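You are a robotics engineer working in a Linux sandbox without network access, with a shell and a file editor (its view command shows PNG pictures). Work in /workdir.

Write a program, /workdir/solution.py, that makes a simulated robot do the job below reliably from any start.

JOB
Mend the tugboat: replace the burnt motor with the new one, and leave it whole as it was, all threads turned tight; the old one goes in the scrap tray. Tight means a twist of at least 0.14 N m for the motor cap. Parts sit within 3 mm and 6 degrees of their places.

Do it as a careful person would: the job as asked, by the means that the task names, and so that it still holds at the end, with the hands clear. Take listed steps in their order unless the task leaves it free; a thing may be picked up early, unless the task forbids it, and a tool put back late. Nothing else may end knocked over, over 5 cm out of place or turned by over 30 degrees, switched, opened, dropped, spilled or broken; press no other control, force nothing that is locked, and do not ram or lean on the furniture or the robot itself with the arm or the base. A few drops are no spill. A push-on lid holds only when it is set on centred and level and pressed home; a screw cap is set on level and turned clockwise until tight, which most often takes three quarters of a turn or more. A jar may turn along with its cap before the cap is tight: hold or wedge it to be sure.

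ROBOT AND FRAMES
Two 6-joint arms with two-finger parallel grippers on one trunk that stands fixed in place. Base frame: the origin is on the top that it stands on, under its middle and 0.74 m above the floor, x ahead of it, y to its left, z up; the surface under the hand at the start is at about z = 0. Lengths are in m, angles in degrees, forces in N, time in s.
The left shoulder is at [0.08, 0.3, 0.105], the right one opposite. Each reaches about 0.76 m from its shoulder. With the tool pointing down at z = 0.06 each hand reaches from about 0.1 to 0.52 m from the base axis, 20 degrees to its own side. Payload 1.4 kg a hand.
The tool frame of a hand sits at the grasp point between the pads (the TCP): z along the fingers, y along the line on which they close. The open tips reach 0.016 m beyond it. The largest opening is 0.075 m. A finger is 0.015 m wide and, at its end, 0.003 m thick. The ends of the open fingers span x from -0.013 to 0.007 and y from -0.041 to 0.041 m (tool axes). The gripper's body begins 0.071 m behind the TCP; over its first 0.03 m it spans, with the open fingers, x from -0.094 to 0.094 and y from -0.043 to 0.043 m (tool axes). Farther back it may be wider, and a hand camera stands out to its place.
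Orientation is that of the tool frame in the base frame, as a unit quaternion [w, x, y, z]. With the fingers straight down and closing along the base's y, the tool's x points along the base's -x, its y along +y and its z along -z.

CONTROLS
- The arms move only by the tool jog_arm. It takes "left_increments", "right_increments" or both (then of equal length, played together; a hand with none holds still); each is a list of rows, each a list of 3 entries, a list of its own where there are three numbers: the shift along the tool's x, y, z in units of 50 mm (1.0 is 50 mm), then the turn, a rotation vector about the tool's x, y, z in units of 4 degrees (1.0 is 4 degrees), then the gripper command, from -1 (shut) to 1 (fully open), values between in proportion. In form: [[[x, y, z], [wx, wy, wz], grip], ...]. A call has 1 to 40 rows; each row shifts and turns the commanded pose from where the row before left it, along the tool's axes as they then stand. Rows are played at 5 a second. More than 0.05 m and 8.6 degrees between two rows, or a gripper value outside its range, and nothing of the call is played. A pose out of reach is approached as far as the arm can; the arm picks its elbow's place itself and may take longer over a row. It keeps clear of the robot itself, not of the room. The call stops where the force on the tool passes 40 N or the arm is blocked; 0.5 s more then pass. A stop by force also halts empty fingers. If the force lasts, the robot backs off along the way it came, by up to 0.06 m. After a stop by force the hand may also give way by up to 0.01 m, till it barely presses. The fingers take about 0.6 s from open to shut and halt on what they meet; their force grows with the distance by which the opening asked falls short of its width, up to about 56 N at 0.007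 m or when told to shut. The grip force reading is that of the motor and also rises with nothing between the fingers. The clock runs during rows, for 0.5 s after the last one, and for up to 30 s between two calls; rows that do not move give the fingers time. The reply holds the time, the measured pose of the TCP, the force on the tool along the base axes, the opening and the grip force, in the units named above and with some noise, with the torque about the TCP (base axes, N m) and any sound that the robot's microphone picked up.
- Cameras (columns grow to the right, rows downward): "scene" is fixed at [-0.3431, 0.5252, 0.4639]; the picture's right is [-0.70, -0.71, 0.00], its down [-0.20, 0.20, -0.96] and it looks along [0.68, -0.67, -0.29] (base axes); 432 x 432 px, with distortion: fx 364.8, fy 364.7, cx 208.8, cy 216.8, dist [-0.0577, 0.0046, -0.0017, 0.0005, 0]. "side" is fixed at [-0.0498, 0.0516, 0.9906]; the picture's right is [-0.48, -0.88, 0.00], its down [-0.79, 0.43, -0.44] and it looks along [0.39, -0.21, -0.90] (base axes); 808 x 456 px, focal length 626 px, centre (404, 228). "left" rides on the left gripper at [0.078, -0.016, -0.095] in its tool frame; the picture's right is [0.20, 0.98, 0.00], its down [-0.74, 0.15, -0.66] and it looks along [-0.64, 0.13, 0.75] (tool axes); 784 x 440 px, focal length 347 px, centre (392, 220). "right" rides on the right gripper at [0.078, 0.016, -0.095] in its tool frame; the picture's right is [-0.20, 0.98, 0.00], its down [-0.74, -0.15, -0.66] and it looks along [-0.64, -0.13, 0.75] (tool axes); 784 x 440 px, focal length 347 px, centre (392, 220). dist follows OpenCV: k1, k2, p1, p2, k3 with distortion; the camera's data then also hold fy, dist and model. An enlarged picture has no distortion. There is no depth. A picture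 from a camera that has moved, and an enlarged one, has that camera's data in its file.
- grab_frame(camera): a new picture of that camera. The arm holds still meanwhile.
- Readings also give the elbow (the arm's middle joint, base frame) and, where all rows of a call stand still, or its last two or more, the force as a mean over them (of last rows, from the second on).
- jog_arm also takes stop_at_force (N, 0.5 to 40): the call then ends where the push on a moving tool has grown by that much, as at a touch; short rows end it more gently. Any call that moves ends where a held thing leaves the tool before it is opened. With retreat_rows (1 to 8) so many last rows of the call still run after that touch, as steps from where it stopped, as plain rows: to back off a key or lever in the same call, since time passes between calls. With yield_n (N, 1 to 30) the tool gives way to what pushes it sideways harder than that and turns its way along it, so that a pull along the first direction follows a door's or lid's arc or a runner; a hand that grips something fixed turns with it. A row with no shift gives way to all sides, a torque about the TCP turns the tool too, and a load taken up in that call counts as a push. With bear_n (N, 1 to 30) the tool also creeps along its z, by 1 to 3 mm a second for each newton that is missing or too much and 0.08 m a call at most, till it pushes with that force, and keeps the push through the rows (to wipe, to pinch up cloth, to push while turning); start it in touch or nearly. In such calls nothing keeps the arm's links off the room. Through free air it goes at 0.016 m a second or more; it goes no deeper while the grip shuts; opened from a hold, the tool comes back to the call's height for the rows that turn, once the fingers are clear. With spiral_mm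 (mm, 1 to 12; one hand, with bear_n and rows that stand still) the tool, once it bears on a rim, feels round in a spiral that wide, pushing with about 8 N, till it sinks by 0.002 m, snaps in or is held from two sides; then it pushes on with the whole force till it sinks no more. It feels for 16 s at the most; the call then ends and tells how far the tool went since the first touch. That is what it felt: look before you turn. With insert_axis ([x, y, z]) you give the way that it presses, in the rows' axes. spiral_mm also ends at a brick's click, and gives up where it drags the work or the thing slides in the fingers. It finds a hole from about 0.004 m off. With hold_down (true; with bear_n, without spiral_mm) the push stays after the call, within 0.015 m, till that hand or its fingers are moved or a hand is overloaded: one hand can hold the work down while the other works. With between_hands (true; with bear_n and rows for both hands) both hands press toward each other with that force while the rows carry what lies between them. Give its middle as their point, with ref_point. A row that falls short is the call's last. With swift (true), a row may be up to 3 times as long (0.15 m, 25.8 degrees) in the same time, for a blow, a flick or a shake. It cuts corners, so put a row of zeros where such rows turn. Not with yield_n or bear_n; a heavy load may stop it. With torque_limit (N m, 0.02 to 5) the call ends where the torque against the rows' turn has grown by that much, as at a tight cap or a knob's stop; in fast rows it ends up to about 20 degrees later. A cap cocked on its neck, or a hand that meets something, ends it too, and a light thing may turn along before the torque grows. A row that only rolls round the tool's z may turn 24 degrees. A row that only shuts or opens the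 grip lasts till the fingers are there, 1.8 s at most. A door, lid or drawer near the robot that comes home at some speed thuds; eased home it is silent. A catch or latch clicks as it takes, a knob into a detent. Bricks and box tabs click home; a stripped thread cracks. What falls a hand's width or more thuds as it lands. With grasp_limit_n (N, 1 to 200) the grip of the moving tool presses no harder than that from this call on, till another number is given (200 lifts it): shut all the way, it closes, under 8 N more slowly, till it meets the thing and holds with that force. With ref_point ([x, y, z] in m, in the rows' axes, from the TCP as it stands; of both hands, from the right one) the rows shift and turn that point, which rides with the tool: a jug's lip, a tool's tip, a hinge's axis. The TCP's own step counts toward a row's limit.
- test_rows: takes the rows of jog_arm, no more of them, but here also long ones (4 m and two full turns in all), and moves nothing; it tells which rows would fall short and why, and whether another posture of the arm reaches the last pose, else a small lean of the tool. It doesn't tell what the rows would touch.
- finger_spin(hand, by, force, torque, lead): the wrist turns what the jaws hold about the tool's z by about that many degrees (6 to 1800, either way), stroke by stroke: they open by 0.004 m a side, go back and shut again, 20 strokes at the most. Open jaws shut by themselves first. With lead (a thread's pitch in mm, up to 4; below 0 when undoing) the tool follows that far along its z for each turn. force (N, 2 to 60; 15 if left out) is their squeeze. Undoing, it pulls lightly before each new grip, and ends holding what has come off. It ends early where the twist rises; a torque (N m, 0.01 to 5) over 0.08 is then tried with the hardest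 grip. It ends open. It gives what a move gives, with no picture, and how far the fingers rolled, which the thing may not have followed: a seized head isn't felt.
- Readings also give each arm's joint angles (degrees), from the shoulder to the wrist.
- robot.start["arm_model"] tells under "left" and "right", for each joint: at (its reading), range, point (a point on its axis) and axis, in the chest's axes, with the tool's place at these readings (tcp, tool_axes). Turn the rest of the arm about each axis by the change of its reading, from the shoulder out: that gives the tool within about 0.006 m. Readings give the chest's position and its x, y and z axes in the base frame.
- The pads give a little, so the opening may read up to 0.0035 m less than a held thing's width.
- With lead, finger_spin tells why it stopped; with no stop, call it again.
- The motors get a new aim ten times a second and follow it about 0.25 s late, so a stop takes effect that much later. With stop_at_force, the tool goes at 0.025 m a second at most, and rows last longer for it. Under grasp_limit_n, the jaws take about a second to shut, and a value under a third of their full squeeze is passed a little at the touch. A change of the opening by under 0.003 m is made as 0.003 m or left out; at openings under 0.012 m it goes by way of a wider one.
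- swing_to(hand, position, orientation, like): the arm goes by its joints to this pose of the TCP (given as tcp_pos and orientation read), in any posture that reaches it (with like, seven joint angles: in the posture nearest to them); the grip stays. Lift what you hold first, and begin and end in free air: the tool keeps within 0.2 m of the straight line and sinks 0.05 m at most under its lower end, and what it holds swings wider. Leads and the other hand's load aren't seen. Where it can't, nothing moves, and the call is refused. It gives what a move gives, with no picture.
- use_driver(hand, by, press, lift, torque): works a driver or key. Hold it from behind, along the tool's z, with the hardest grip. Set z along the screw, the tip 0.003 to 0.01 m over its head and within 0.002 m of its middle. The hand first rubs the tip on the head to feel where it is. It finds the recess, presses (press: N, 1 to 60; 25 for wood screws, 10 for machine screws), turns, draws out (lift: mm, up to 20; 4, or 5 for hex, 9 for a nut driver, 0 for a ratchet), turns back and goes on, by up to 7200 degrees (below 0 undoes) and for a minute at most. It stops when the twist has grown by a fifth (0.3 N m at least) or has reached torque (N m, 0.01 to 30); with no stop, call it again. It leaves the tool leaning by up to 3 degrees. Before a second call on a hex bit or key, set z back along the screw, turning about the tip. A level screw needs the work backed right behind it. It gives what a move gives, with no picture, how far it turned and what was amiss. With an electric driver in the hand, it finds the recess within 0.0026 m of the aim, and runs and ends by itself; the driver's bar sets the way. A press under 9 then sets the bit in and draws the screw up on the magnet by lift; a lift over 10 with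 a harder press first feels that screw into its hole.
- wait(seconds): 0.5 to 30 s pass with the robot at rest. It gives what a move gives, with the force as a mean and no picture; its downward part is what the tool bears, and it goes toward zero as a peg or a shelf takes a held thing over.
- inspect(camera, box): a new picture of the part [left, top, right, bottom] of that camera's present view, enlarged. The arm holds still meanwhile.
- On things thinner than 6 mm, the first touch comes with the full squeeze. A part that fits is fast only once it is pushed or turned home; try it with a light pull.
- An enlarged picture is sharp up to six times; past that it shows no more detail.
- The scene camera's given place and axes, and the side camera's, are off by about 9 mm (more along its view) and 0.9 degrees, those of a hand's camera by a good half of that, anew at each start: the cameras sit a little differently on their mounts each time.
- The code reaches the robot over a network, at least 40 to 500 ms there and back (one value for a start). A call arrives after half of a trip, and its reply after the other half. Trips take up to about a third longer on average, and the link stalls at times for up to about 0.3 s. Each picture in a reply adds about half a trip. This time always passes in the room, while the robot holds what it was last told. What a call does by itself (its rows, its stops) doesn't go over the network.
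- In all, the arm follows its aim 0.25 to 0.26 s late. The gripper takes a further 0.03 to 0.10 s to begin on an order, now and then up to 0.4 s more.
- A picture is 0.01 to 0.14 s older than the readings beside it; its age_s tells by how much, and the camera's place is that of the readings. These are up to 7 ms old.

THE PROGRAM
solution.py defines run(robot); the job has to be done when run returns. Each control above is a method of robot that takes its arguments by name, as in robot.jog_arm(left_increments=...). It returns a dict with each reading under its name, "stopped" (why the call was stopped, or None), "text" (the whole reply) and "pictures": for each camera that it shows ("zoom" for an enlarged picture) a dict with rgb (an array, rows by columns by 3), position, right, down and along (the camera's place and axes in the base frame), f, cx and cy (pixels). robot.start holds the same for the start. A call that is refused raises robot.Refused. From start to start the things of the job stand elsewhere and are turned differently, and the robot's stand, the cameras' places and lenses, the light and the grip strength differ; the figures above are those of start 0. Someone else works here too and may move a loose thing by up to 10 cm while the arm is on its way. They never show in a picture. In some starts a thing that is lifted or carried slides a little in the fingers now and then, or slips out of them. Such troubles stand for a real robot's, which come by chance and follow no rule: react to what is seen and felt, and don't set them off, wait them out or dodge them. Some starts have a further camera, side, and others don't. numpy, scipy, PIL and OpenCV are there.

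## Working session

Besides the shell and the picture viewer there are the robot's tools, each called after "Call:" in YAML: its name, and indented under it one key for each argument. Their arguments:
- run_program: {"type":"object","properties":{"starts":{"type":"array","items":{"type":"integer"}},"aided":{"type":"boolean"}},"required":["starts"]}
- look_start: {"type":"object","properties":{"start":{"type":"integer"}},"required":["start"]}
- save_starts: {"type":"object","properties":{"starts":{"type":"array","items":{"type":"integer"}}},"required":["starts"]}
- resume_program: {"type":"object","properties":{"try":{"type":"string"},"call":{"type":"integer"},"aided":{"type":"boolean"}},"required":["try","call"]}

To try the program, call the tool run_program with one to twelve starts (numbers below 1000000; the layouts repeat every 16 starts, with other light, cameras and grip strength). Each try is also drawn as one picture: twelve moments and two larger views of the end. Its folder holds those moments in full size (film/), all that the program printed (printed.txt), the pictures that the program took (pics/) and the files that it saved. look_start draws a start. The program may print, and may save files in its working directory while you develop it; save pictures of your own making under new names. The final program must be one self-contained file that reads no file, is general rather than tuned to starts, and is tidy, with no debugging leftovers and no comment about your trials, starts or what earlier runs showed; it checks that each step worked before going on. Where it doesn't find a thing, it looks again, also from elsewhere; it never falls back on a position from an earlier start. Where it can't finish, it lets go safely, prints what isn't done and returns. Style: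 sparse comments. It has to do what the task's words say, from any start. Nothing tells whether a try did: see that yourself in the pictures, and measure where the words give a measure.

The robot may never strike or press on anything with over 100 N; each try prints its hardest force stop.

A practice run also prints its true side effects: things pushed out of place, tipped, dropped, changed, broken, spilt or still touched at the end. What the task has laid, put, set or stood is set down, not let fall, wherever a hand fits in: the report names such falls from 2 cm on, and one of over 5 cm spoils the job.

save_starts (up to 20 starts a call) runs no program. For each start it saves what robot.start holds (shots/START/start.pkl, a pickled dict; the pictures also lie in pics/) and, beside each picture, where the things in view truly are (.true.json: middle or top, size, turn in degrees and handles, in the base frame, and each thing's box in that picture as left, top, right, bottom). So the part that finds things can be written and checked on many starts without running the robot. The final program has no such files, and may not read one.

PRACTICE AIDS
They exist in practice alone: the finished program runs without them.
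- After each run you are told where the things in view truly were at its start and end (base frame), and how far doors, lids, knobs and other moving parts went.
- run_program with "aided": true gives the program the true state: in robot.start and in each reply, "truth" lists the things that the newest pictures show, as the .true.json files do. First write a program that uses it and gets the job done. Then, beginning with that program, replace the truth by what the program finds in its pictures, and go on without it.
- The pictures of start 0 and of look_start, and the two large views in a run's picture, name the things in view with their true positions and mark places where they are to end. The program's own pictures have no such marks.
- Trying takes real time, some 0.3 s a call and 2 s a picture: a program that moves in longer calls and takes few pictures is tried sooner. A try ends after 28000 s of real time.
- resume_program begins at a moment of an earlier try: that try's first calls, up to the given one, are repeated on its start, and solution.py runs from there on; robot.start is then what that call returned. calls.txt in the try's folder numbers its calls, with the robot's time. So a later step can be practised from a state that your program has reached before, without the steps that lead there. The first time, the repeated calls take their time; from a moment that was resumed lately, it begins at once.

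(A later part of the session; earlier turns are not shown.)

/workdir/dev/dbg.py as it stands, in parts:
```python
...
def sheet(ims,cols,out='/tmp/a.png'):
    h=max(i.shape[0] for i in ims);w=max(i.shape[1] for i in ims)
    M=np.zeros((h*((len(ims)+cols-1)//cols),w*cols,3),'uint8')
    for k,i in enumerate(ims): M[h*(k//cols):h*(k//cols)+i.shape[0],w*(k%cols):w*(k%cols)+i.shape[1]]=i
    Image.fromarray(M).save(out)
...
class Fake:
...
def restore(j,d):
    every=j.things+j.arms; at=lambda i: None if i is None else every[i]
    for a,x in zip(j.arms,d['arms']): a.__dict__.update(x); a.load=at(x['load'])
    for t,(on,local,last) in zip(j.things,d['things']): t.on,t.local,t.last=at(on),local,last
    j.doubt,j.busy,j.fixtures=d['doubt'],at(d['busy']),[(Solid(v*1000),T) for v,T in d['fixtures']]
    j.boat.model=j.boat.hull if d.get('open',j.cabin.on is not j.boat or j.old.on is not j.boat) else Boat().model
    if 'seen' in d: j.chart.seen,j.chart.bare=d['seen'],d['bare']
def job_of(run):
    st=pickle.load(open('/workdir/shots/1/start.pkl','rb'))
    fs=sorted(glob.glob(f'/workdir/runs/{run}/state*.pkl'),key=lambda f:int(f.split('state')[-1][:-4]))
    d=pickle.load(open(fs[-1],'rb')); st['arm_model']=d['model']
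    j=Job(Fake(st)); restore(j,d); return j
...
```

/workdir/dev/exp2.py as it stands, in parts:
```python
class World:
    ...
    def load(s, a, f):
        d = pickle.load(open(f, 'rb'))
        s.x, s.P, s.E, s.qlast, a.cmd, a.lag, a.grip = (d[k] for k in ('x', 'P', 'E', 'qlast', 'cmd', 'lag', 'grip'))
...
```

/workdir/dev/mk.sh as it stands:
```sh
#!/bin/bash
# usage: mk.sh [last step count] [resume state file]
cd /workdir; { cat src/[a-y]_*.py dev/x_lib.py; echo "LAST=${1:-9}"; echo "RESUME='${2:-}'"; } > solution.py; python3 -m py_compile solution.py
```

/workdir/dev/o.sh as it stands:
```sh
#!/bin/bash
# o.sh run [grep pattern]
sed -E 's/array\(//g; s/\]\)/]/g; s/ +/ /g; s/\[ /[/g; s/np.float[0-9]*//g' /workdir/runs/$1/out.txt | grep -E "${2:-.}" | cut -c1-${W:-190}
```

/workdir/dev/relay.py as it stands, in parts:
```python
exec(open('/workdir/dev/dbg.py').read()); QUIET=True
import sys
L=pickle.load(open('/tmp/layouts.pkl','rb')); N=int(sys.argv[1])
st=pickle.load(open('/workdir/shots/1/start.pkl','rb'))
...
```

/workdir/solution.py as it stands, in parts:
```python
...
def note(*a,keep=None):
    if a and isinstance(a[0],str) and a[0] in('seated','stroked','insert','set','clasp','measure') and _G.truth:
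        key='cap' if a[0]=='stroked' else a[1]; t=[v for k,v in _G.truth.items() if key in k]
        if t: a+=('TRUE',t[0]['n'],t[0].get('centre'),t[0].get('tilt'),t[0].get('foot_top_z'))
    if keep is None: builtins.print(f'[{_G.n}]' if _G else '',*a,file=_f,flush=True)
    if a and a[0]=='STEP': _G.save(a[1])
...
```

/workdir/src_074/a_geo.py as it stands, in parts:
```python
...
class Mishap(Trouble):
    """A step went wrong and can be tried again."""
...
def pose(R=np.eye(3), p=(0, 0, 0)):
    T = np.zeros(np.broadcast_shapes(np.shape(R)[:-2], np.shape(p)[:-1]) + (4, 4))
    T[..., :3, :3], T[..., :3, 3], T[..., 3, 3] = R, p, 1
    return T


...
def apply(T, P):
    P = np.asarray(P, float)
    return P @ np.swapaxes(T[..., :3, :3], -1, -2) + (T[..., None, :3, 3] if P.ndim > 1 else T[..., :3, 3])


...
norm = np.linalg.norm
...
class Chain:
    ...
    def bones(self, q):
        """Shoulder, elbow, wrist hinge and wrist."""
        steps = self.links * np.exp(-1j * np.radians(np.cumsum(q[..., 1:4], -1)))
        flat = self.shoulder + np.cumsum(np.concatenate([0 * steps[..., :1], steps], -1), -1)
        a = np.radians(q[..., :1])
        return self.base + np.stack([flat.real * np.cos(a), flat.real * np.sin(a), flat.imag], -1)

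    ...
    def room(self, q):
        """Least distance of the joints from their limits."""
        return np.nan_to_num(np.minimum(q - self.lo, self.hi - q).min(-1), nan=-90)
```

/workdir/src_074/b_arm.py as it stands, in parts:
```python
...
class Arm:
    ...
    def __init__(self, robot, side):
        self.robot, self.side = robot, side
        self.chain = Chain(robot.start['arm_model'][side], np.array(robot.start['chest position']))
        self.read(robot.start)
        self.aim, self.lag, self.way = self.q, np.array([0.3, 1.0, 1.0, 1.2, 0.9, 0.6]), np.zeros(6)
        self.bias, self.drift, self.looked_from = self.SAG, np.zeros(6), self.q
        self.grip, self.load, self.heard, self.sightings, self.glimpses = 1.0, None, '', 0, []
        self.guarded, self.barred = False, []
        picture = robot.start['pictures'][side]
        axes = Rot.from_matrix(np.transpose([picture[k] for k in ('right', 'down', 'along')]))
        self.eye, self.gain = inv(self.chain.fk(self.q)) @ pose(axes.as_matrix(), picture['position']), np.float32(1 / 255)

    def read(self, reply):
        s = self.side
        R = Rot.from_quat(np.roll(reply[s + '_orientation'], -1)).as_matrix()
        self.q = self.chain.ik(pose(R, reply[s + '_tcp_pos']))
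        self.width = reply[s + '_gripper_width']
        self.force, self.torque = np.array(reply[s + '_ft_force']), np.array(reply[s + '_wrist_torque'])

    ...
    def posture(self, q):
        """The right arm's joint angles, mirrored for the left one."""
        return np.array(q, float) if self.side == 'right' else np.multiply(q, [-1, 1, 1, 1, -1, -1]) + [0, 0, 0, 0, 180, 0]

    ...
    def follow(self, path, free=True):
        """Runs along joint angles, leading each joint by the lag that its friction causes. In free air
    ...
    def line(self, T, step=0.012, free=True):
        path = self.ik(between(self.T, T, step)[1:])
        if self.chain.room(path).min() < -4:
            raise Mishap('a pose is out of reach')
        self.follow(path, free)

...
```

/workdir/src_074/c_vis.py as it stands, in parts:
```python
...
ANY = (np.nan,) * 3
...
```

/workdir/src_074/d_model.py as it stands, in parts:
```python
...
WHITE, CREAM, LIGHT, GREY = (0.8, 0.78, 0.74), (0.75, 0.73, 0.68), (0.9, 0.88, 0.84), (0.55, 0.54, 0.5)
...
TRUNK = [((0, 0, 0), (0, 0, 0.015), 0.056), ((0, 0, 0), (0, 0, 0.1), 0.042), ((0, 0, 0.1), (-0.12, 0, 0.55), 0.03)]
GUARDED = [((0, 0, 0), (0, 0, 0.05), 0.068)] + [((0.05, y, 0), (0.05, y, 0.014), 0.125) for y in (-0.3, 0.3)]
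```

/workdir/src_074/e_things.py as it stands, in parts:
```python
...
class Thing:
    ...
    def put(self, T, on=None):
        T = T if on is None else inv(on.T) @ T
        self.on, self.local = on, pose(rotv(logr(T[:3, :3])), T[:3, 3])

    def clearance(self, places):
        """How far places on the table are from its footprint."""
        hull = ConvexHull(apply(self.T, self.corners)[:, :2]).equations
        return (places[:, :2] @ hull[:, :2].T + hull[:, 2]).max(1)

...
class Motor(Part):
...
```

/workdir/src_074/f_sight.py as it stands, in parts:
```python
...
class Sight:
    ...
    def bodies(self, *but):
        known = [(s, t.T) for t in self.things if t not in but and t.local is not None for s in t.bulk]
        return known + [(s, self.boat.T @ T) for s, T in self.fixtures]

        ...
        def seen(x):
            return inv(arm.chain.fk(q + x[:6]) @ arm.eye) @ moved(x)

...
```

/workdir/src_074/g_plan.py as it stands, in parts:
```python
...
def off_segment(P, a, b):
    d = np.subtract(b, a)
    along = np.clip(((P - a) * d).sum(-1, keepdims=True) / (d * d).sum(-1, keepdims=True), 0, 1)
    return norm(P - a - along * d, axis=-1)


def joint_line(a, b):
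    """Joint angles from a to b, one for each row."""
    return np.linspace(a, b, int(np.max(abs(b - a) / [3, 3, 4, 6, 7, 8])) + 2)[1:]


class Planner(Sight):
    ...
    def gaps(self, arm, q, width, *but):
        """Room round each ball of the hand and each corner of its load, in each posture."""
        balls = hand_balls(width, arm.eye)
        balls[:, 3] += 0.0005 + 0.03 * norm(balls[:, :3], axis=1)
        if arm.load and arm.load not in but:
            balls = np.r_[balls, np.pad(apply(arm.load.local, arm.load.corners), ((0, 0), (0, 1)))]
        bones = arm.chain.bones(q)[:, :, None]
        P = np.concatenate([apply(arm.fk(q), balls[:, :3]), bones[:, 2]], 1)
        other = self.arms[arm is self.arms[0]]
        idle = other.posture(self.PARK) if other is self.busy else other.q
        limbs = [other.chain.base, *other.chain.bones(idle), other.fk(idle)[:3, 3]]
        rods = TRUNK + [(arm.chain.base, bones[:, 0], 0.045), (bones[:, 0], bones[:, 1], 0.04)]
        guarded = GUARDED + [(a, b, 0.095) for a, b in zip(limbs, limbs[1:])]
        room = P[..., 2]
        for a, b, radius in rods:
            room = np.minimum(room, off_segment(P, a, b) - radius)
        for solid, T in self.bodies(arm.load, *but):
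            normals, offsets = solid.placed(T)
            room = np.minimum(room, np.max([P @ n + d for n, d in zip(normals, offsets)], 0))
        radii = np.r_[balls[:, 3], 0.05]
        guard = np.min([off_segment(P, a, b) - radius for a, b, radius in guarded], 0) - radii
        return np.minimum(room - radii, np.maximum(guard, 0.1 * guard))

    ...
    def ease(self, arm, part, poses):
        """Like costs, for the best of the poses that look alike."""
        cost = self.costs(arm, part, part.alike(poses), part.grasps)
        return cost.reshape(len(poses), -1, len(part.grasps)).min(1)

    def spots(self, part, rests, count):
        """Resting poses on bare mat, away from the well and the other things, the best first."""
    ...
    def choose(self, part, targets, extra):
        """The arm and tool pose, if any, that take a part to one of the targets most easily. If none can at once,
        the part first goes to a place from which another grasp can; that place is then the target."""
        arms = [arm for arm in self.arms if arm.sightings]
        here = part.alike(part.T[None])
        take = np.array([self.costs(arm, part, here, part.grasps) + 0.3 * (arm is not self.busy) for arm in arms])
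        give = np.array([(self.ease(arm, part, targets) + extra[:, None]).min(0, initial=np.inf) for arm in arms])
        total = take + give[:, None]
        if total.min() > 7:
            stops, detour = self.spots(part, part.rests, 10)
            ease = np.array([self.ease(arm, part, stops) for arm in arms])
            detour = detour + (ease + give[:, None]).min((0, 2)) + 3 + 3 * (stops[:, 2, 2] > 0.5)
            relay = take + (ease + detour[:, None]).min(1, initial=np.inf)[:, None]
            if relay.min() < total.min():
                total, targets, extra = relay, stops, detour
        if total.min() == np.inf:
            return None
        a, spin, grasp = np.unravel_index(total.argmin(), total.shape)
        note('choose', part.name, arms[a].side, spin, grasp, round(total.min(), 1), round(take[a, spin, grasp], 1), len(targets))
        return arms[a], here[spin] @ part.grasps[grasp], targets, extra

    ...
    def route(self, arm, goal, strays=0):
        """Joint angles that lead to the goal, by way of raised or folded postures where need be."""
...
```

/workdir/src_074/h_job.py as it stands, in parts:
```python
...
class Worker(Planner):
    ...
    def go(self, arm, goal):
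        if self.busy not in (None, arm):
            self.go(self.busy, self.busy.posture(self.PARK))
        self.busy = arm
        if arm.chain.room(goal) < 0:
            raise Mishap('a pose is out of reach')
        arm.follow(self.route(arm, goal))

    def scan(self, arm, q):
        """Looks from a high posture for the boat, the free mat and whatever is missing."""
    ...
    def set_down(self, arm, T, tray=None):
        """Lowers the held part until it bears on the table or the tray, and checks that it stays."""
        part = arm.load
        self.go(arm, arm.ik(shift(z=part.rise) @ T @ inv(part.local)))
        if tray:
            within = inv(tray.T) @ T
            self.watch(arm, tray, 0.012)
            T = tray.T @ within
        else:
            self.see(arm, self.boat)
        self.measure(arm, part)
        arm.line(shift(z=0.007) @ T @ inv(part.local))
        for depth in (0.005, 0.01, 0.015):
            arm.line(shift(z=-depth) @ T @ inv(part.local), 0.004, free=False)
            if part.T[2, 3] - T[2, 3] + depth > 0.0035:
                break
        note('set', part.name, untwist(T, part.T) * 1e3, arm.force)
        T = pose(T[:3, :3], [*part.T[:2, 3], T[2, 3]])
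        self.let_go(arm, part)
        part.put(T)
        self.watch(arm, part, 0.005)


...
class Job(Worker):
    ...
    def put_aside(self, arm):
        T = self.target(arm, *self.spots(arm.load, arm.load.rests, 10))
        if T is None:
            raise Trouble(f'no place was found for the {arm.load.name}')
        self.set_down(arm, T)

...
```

View /tmp/a.png

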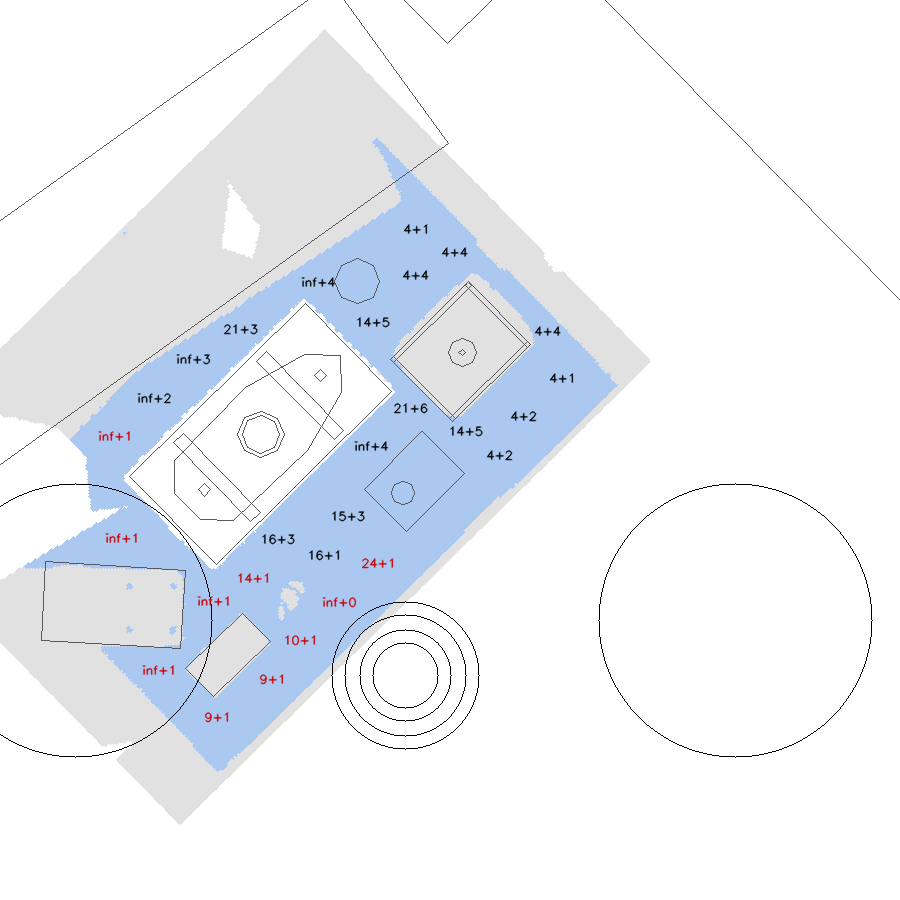

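```bash
cd /workdir; cat dev/ed.py; python3 - <<'E'
import re
def sub(f,a,b):
    s=open('src/'+f).read(); assert s.count(a)==1,(f,a,s.count(a)); open('src/'+f,'w').write(s.replace(a,b))
sub('g_plan.py','''        if total.min() > 7:
            stops, detour = self.spots(part, part.rests, 10)
            ease''','''        for bearable, count in ((7, 10), (13, 40)):
            if total.min() <= bearable:
                break
            stops, detour = self.spots(part, part.rests, count)
            ease''')
sub('g_plan.py','''        radii = np.r_[balls[:, 3], 0.05]
''','''        forearm = np.linspace(bones[:, 1, 0], bones[:, 2, 0], 6)
        room[:, -1] = np.minimum(room[:, -1], off_segment(forearm, *TRUNK[-1][:2]).min(0) - 0.05)
        radii = np.r_[balls[:, 3], 0.05]
''')
sub('h_job.py','''        arm.follow(self.route(arm, goal))

''','''        try:
            path = self.route(arm, goal)
        except Mishap:
            self.back_out(arm)
            raise
        arm.follow(path)
        trail = np.array([*arm.trail, *path] if arm.load is None else [arm.q])
        arm.trail = trail[np.flatnonzero(self.gaps(arm, trail, arm.width).min(-1) > 0.03).max(initial=0):]
        if arm.guarded:
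            raise Mishap('the arm would meet the robot')

    @staticmethod
    def back_out(arm):
        """Takes an empty hand back along the way it came, to where it last had room."""
        stops, arm.trail = [arm.q, *arm.trail[::-1]], arm.trail[:1]
        if arm.load is None and len(stops) > 2:
            arm.follow(np.concatenate([joint_line(a, b) for a, b in zip(stops, stops[1:])]))

''')
sub('b_arm.py','''self.guarded, self.barred = False, []''','''self.guarded, self.barred, self.trail = False, [], []''')
sub('h_job.py','''        T = pose(T[:3, :3], [*part.T[:2, 3], T[2, 3]])
''','''        if part.T[2, 3] - T[2, 3] > 0.012:
            raise Mishap(f'the {part.name} did not get down')
        T = pose(T[:3, :3], [*part.T[:2, 3], T[2, 3]])
''')
sub('h_job.py','''self.spots(arm.load, arm.load.rests, 10)''','''self.spots(arm.load, arm.load.rests, 40)''')
E
export OMP_NUM_THREADS=1 OPENBLAS_NUM_THREADS=1
(python3 dev/relay.py 12 2 > /tmp/r0.txt 2>&1 &  python3 dev/relay.py 12 8 7 > /tmp/r1.txt 2>&1; wait); cat /tmp/r0.txt /tmp/r1.txt
```

```text
def sub(f,a,b,count=1):
    p='/workdir/src/'+f.replace('.py','')+'.py'; s=open(p).read()
    assert s.count(a)>=1,('missing',f,a[:60])
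    assert count!=1 or s.count(a)==1,('many',f,a[:60])
    open(p,'w').write(s.replace(a,b))
def block(f,a,b,new):
    """replace from a up to (not including) b"""
    p='/workdir/src/'+f.replace('.py','')+'.py'; s=open(p).read(); i=s.index(a); k=s.index(b,i+1) if b else len(s)
    open(p,'w').write(s[:i]+new+s[k:])
2 4-2. 15-2. X 10-2. 5-2. 4-2. 4-2. X 9-2. 3-2. 4-2. 4-2. (301s)
8 3-2. 3-5. 14-2. 4-2. 5. 8. 3-3. 3-2. 3-2. 3-2. X 3-2. (148s)
7 3-4. 2-2. 2-2. 2-2. 8-2. 3-2. 2-2. 5-2. 7-2. 2-4. 7-2. 2-2. (232s)
```

```bash
cd /workdir; python3 - <<'E'
exec(open('dev/ed.py').read())
sub('h_job','''            self.back_out(arm)
            raise
''','''            self.back_out(arm)
            path = self.route(arm, goal)
''')
E
cat > /tmp/c.py <<'E'
exec(open('/workdir/dev/dbg.py').read()); QUIET=True
import sys
L=pickle.load(open('/tmp/layouts.pkl','rb')); st=pickle.load(open('/workdir/shots/1/start.pkl','rb'))
ims=[]
for k in (2,8):
    d=pickle.load(open(L[k],'rb')); st['arm_model']=d['model']; j=Job(Fake(st)); restore(j,d); part=j.new
    for a in j.arms: a.barred=[]; a.q=a.posture(j.PARK)
    home=part.place*[1,1,0]
    S=640; o=np.full((S,S,3),255,'uint8'); px=lambda p:(int(S/2-(p[1]-home[1])*2200),int(S/2-(p[0]-home[0])*2200))
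    P=apply(j.boat.T,j.chart.points.reshape(-1,3))
    for p,b,s in zip(P,j.chart.bare.ravel(),j.chart.seen.ravel()):
        if s: cv2.circle(o,px(p),3,(210,225,250) if b else (235,235,235),-1)
    for s,T in j.bodies(part): cv2.polylines(o,[cv2.convexHull(np.array([px(p) for p in apply(T,s.v)]))],True,(90,90,90),1)
    for a,b,r in TRUNK+GUARDED: cv2.circle(o,px(a),int(r*2200),(0,0,0),1)
    for x in np.arange(-0.12,0.121,0.02):
        for y in np.arange(-0.12,0.121,0.02):
            p=home+[x,y,0]
            if min(t.clearance(p[None])[0] for t in (j.boat,j.tray,j.cabin,j.cap))<0.014 or norm(p)<0.068: continue
            Ts=pose(p=p)@part.rests[1::3]; part.put(Ts[0])
            c=np.min([j.ease(a,part,Ts).min(1) for a in j.arms],0)
            for T,v in zip(Ts,c):
                cv2.line(o,px(p),px(p+0.008*T[:3,2]),(0,150,0) if v<7 else (230,150,0) if v<np.inf else (255,0,0),2)
    ims.append(o)
sheet(ims,2)
E
python3 /tmp/c.py
```

```text
(no output)
```

View /tmp/a.png

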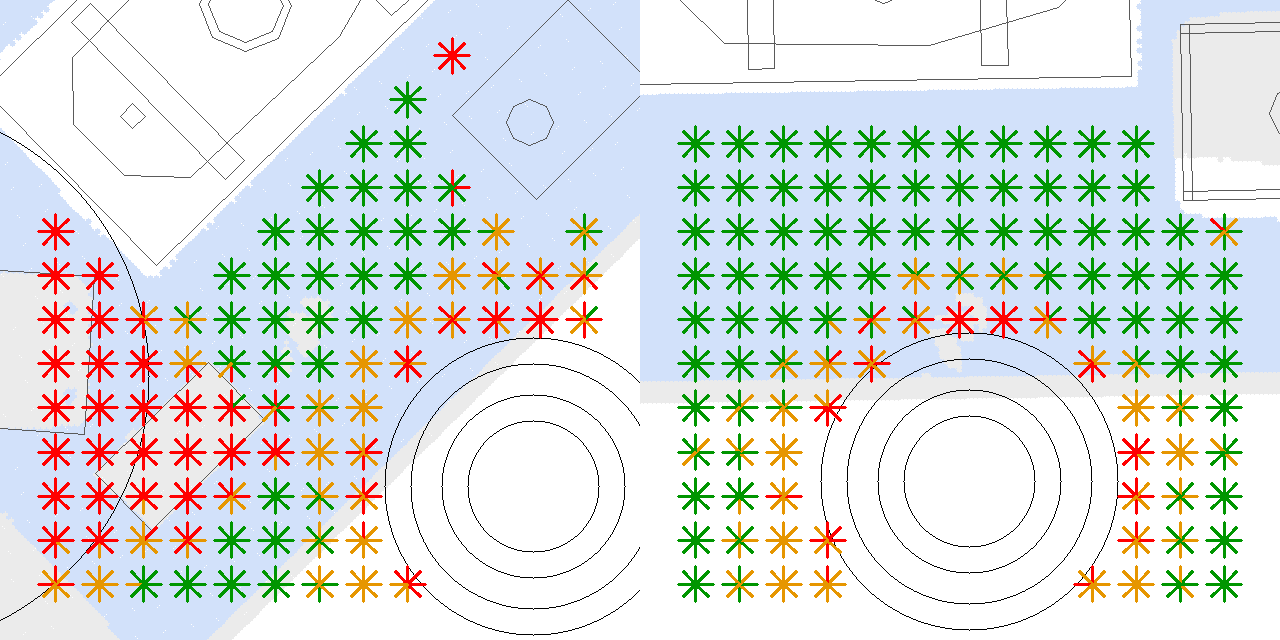

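```bash
cd /workdir; dev/mk.sh 9 076_start242/state173.pkl
```

```text
(no output)
```

Call:
resume_program:
  try: "075_start242"
  call: 196

```text
start 242: the program ran to its end; ended at 831 s after 249 calls; force stops 0; side effects: none; picture: runs/078_start242/film.png
truly, at the start (base frame, m): new motor middle [0.073, 0.104, 0.018], turned 86.0 degrees; boat cabin middle [0.217, 0.132, 0.08], turned -45.0 degrees; scrap tray top [0.298, -0.048, 0.004], turned -45.0 degrees; leaflet middle [0.394, 0.236, 0.133], turned -57.0 degrees; scrap tray middle [0.298, -0.048, 0.011], turned -45.0 degrees; motor stand middle [0.019, 0.161, 0.006], turned -45.0 degrees
truly, at the end (base frame, m): new motor middle [0.217, 0.132, 0.063], turned -95.0 degrees; motor cap middle [0.217, 0.132, 0.071], turned -51.0 degrees; boat cabin middle [0.217, 0.132, 0.08], turned -45.0 degrees; burnt motor middle [0.298, -0.05, 0.022], turned -89.0 degrees; scrap tray top [0.298, -0.048, 0.004], turned -45.0 degrees; leaflet middle [0.394, 0.236, 0.133], turned -57.0 degrees; motor stand middle [0.019, 0.161, 0.006], turned -45.0 degrees; scrap tray middle [0.298, -0.048, 0.011], turned -45.0 degrees; push pin middle [-0.017, 0.451, 0.017], turned -45.0 degrees; drive link middle [-0.041, 0.428, 0.017], turned -45.0 degrees; link stand middle [-0.05, 0.456, 0.009], turned -45.0 degrees; drive motor middle [-0.096, 0.371, 0.008], turned -49.0 degrees; drive link middle [-0.079, 0.467, 0.017], turned -45.0 degrees; drive cover middle [-0.123, 0.287, 0.006], turned -42.0 degrees; drive motor middle [-0.138, 0.413, 0.008], turned -39.0 degrees
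Trying again: the new motor is not where it was.
The tugboat is mended.
```

```bash
cd /workdir; W=170 dev/o.sh 078_start242 'STEP|choose|target|set |PRINT|robot|seated' | head -60
```

```text
[0] STEP put the new motor in
[0] choose new motor left 14 1 3.2 2.2 1
[3] PRINT Trying again: the new motor is not where it was.
[9] choose new motor left 0 19 14.9 4.4 750
[22] target new motor 10.8 [265.85 -127.64 12. ]
[27] set new motor [0.46 0.39 0.28 4.39 2.88 -1.75] [-0.3 -8.7 10.1]
[31] choose new motor right 10 14 4.1 2.3 1
[44] target new motor 2.8 [218.59 130.84 45.38]
[67] seated new motor [0.83 0.02 0.1 -1.41 -1.7 0.9 ]
[67] STEP screw the cap on tight
[67] choose cap left 23 1 2.4 1.5 1
[82] target cap 1.2 [218.63 130.78 55.98]
[105] seated cap [-0.29 0.2 6.19 -3.73 1. -0.41]
[209] seated cap 0.007645944947447247
[209] STEP put the cabin back
[209] choose cabin left 0 1 2.3 1.6 1
[221] target cabin 0.9 [218.44 130.96 43.98]
[243] robot: heard: snap
[248] seated cabin [0.39 -0.26 -1.26 -8.68 3.68 -3.1 ]
[248] PRINT The tugboat is mended.
```

```bash
cd /workdir; python3 - <<'E'
exec(open('/workdir/dev/dbg.py').read())
d=pickle.load(open('runs/076_start242/state173.pkl','rb'))
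d['busy']=6; on,local,last=d['things'][5]
m=Motor('x',ANY,CREAM); d['things'][5]=(None,None,np.array([0.004,0.109,0.012]))
d['arms'][0]['grip']=0.12
pickle.dump(d,open('runs/076_start242/stateX.pkl','wb'))
E
mv runs/076_start242/stateX.pkl runs/076_start242/cramped.pkl; dev/mk.sh 5 076_start242/cramped.pkl
```

```text
(no output)
```

Call:
resume_program:
  try: "075_start242"
  call: 281

```text
start 242: the program ran to its end; ended at 653 s after 41 calls; force stops 0; side effects: none; picture: runs/079_start242/film.png
truly, at the start (base frame, m): new motor middle [0.073, 0.104, 0.018], turned 86.0 degrees; boat cabin middle [0.217, 0.132, 0.08], turned -45.0 degrees; scrap tray top [0.298, -0.048, 0.004], turned -45.0 degrees; leaflet middle [0.394, 0.236, 0.133], turned -57.0 degrees; scrap tray middle [0.298, -0.048, 0.011], turned -45.0 degrees; motor stand middle [0.019, 0.161, 0.006], turned -45.0 degrees
truly, at the end (base frame, m): new motor middle [0.217, 0.132, 0.063], turned 125.0 degrees; motor cap middle [0.36, 0.045, 0.015], turned -50.0 degrees; boat cabin middle [0.183, -0.013, 0.036], turned -45.0 degrees; burnt motor middle [0.298, -0.05, 0.022], turned -89.0 degrees; scrap tray top [0.298, -0.048, 0.004], turned -45.0 degrees; leaflet middle [0.394, 0.236, 0.133], turned -57.0 degrees; motor stand middle [0.019, 0.16, 0.006], turned -45.0 degrees; scrap tray middle [0.298, -0.048, 0.011], turned -45.0 degrees; push pin middle [-0.017, 0.451, 0.017], turned -45.0 degrees; drive link middle [-0.041, 0.428, 0.017], turned -45.0 degrees; link stand middle [-0.05, 0.456, 0.009], turned -45.0 degrees; drive motor middle [-0.096, 0.371, 0.008], turned -49.0 degrees; drive link middle [-0.079, 0.467, 0.017], turned -45.0 degrees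; drive cover middle [-0.123, 0.287, 0.006], turned -42.0 degrees; drive motor middle [-0.138, 0.413, 0.008], turned -39.0 degrees
The tugboat is mended.
```

```bash
cd /workdir; W=170 dev/o.sh 079_start242 'STEP|choose|target|set |PRINT|robot|seated|look' | head -60
```

```text
[0] STEP put the new motor in
[0] look [0. 0.11 0. ] right 0.36 [47. -21. 99. 76. 47. 108.]
[4] choose new motor left 12 14 9.9 8.3 1
[16] target new motor 2.4 [218.8 130.89 45.38]
[40] seated new motor [-0.14 -0.62 0.18 -2.76 -1.16 -0.3 ]
[40] PRINT The tugboat is mended.
```

```bash
cd /workdir; dev/mk.sh 9; cat >> solution.py <<'E'
_route=Job.route; _k=[0]
def route(s,arm,goal,strays=0):
    if not strays and arm.load is None:
        _k[0]+=1
        if _k[0]%2 and _G.n>18: note('FORCED',len(arm.trail)); raise Mishap('forced')
    return _route(s,arm,goal,strays)
Job.route=route
E
```

```text
(no output)
```

Call:
run_program:
  starts: [258,248]

```text
start 258: the program ran to its end; ended at 649 s after 381 calls; force stops 0; side effects: none; picture: runs/080_start258/film.png
truly, at the start (base frame, m): new motor middle [0.073, 0.104, 0.018], turned 86.0 degrees; boat cabin middle [0.217, 0.132, 0.08], turned -45.0 degrees; scrap tray top [0.298, -0.048, 0.004], turned -45.0 degrees; leaflet middle [0.394, 0.235, 0.133], turned -57.0 degrees; scrap tray middle [0.298, -0.048, 0.011], turned -45.0 degrees
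truly, at the end (base frame, m): new motor middle [0.217, 0.133, 0.063], turned 146.0 degrees; motor cap middle [0.217, 0.132, 0.071], turned -38.0 degrees; boat cabin middle [0.217, 0.132, 0.08], turned -45.0 degrees; burnt motor middle [0.299, -0.057, 0.022], turned -76.0 degrees; scrap tray top [0.298, -0.048, 0.004], turned -45.0 degrees; leaflet middle [0.394, 0.235, 0.133], turned -57.0 degrees; motor stand middle [0.019, 0.161, 0.006], turned -45.0 degrees; scrap tray middle [0.298, -0.048, 0.011], turned -45.0 degrees; drive link middle [-0.041, 0.428, 0.017], turned -45.0 degrees; link stand middle [-0.05, 0.456, 0.009], turned -45.0 degrees; drive motor middle [-0.096, 0.371, 0.008], turned -49.0 degrees; push pin middle [-0.055, 0.489, 0.017], turned -45.0 degrees; drive link middle [-0.079, 0.467, 0.017], turned -45.0 degrees; drive cover middle [-0.123, 0.287, 0.006], turned -42.0 degrees; drive motor middle [-0.138, 0.413, 0.008], turned -39.0 degrees
The tugboat is mended.

start 248: the program ran to its end; ended at 748 s after 457 calls; force stops 0; side effects: none; picture: runs/080_start248/film.png
truly, at the start (base frame, m): new motor middle [0.082, 0.009, 0.018], turned 37.0 degrees; boat cabin middle [0.247, 0.04, 0.08], turned -90.0 degrees; scrap tray top [0.177, -0.145, 0.004], turned -90.0 degrees; push pin middle [0.307, 0.431, 0.017], turned -90.0 degrees; link stand middle [0.287, 0.458, 0.009], turned -90.0 degrees; drive motor middle [0.194, 0.43, 0.008], turned -94.0 degrees; scrap tray middle [0.177, -0.145, 0.011], turned -90.0 degrees; leaflet middle [0.484, -0.01, 0.133], turned -87.0 degrees; drive motor middle [0.194, 0.49, 0.008], turned -84.0 degrees; motor stand middle [0.127, 0.2, 0.006], turned -90.0 degrees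; drive cover middle [0.117, 0.39, 0.006], turned -87.0 degrees; leaflet middle [0.481, 0.63, 0.133], turned -90.0 degrees; drive cover middle [0.117, 0.48, 0.006], turned -94.0 degrees
truly, at the end (base frame, m): new motor middle [0.247, 0.04, 0.063], turned -8.0 degrees; motor cap middle [0.247, 0.04, 0.071], turned -38.0 degrees; boat cabin middle [0.247, 0.04, 0.08], turned -90.0 degrees; burnt motor middle [0.176, -0.144, 0.022], turned -90.0 degrees; scrap tray top [0.177, -0.145, 0.004], turned -90.0 degrees; drive motor middle [0.194, 0.43, 0.008], turned -94.0 degrees; drive cover middle [0.117, 0.39, 0.006], turned -87.0 degrees; motor stand middle [0.127, 0.2, 0.006], turned -90.0 degrees; scrap tray middle [0.177, -0.145, 0.011], turned -90.0 degrees; link stand middle [0.287, 0.458, 0.009], turned -90.0 degrees; drive motor middle [0.194, 0.49, 0.008], turned -84.0 degrees; drive cover middle [0.117, 0.48, 0.006], turned -94.0 degrees; leaflet middle [0.484, -0.01, 0.133], turned -87.0 degrees; leaflet middle [0.481, 0.63, 0.133], turned -90.0 degrees
The tugboat is mended.
```

```bash
cd /workdir; for r in 080_start258 080_start248; do W=170 dev/o.sh $r 'STEP|choose|PRINT|robot|FORCED' | head -50; done
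```

```text
[0] STEP find the boat, the tray and the new motor
[19] STEP take the cabin off
[19] choose cabin right 0 5 2.1 1.5 48
[20] FORCED 1
[40] robot: heard: pop
[51] STEP take the cap off
[52] FORCED 1
[53] FORCED 1
[139] STEP put the burnt motor in the tray
[139] choose burnt motor left 22 1 1.5 1.0 25
[140] FORCED 1
[161] STEP put the new motor in
[161] choose new motor left 14 1 3.0 2.0 1
[162] FORCED 1
[197] STEP screw the cap on tight
[197] choose cap left 22 1 2.0 1.1 1
[198] FORCED 1
[230] FORCED 1
[333] STEP put the cabin back
[333] choose cabin left 0 1 2.4 1.7 1
[334] FORCED 3
[375] robot: heard: snap
[380] PRINT The tugboat is mended.
[380] FORCED 1
[0] STEP find the boat, the tray and the new motor
[18] STEP take the cabin off
[18] choose cabin right 0 6 1.6 1.3 144
[19] FORCED 1
[42] robot: heard: pop
[52] STEP take the cap off
[53] FORCED 1
[54] FORCED 1
[166] STEP put the burnt motor in the tray
[166] choose burnt motor right 3 4 2.2 1.5 25
[167] FORCED 1
[168] FORCED 1
[202] STEP put the new motor in
[202] choose new motor right 10 0 9.5 8.2 1
[203] FORCED 1
[237] STEP screw the cap on tight
[237] choose cap left 1 3 2.2 1.2 1
[238] FORCED 1
[239] FORCED 1
[280] FORCED 1
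[395] STEP put the cabin back
[395] choose cabin right 0 6 1.9 0.6 1
[396] FORCED 3
[398] FORCED 1
[451] robot: heard: snap
[456] PRINT The tugboat is mended.
[456] FORCED 1
```

```bash
cd /workdir; cp -r src src_081; dev/mk.sh 9
```

```text
(no output)
```

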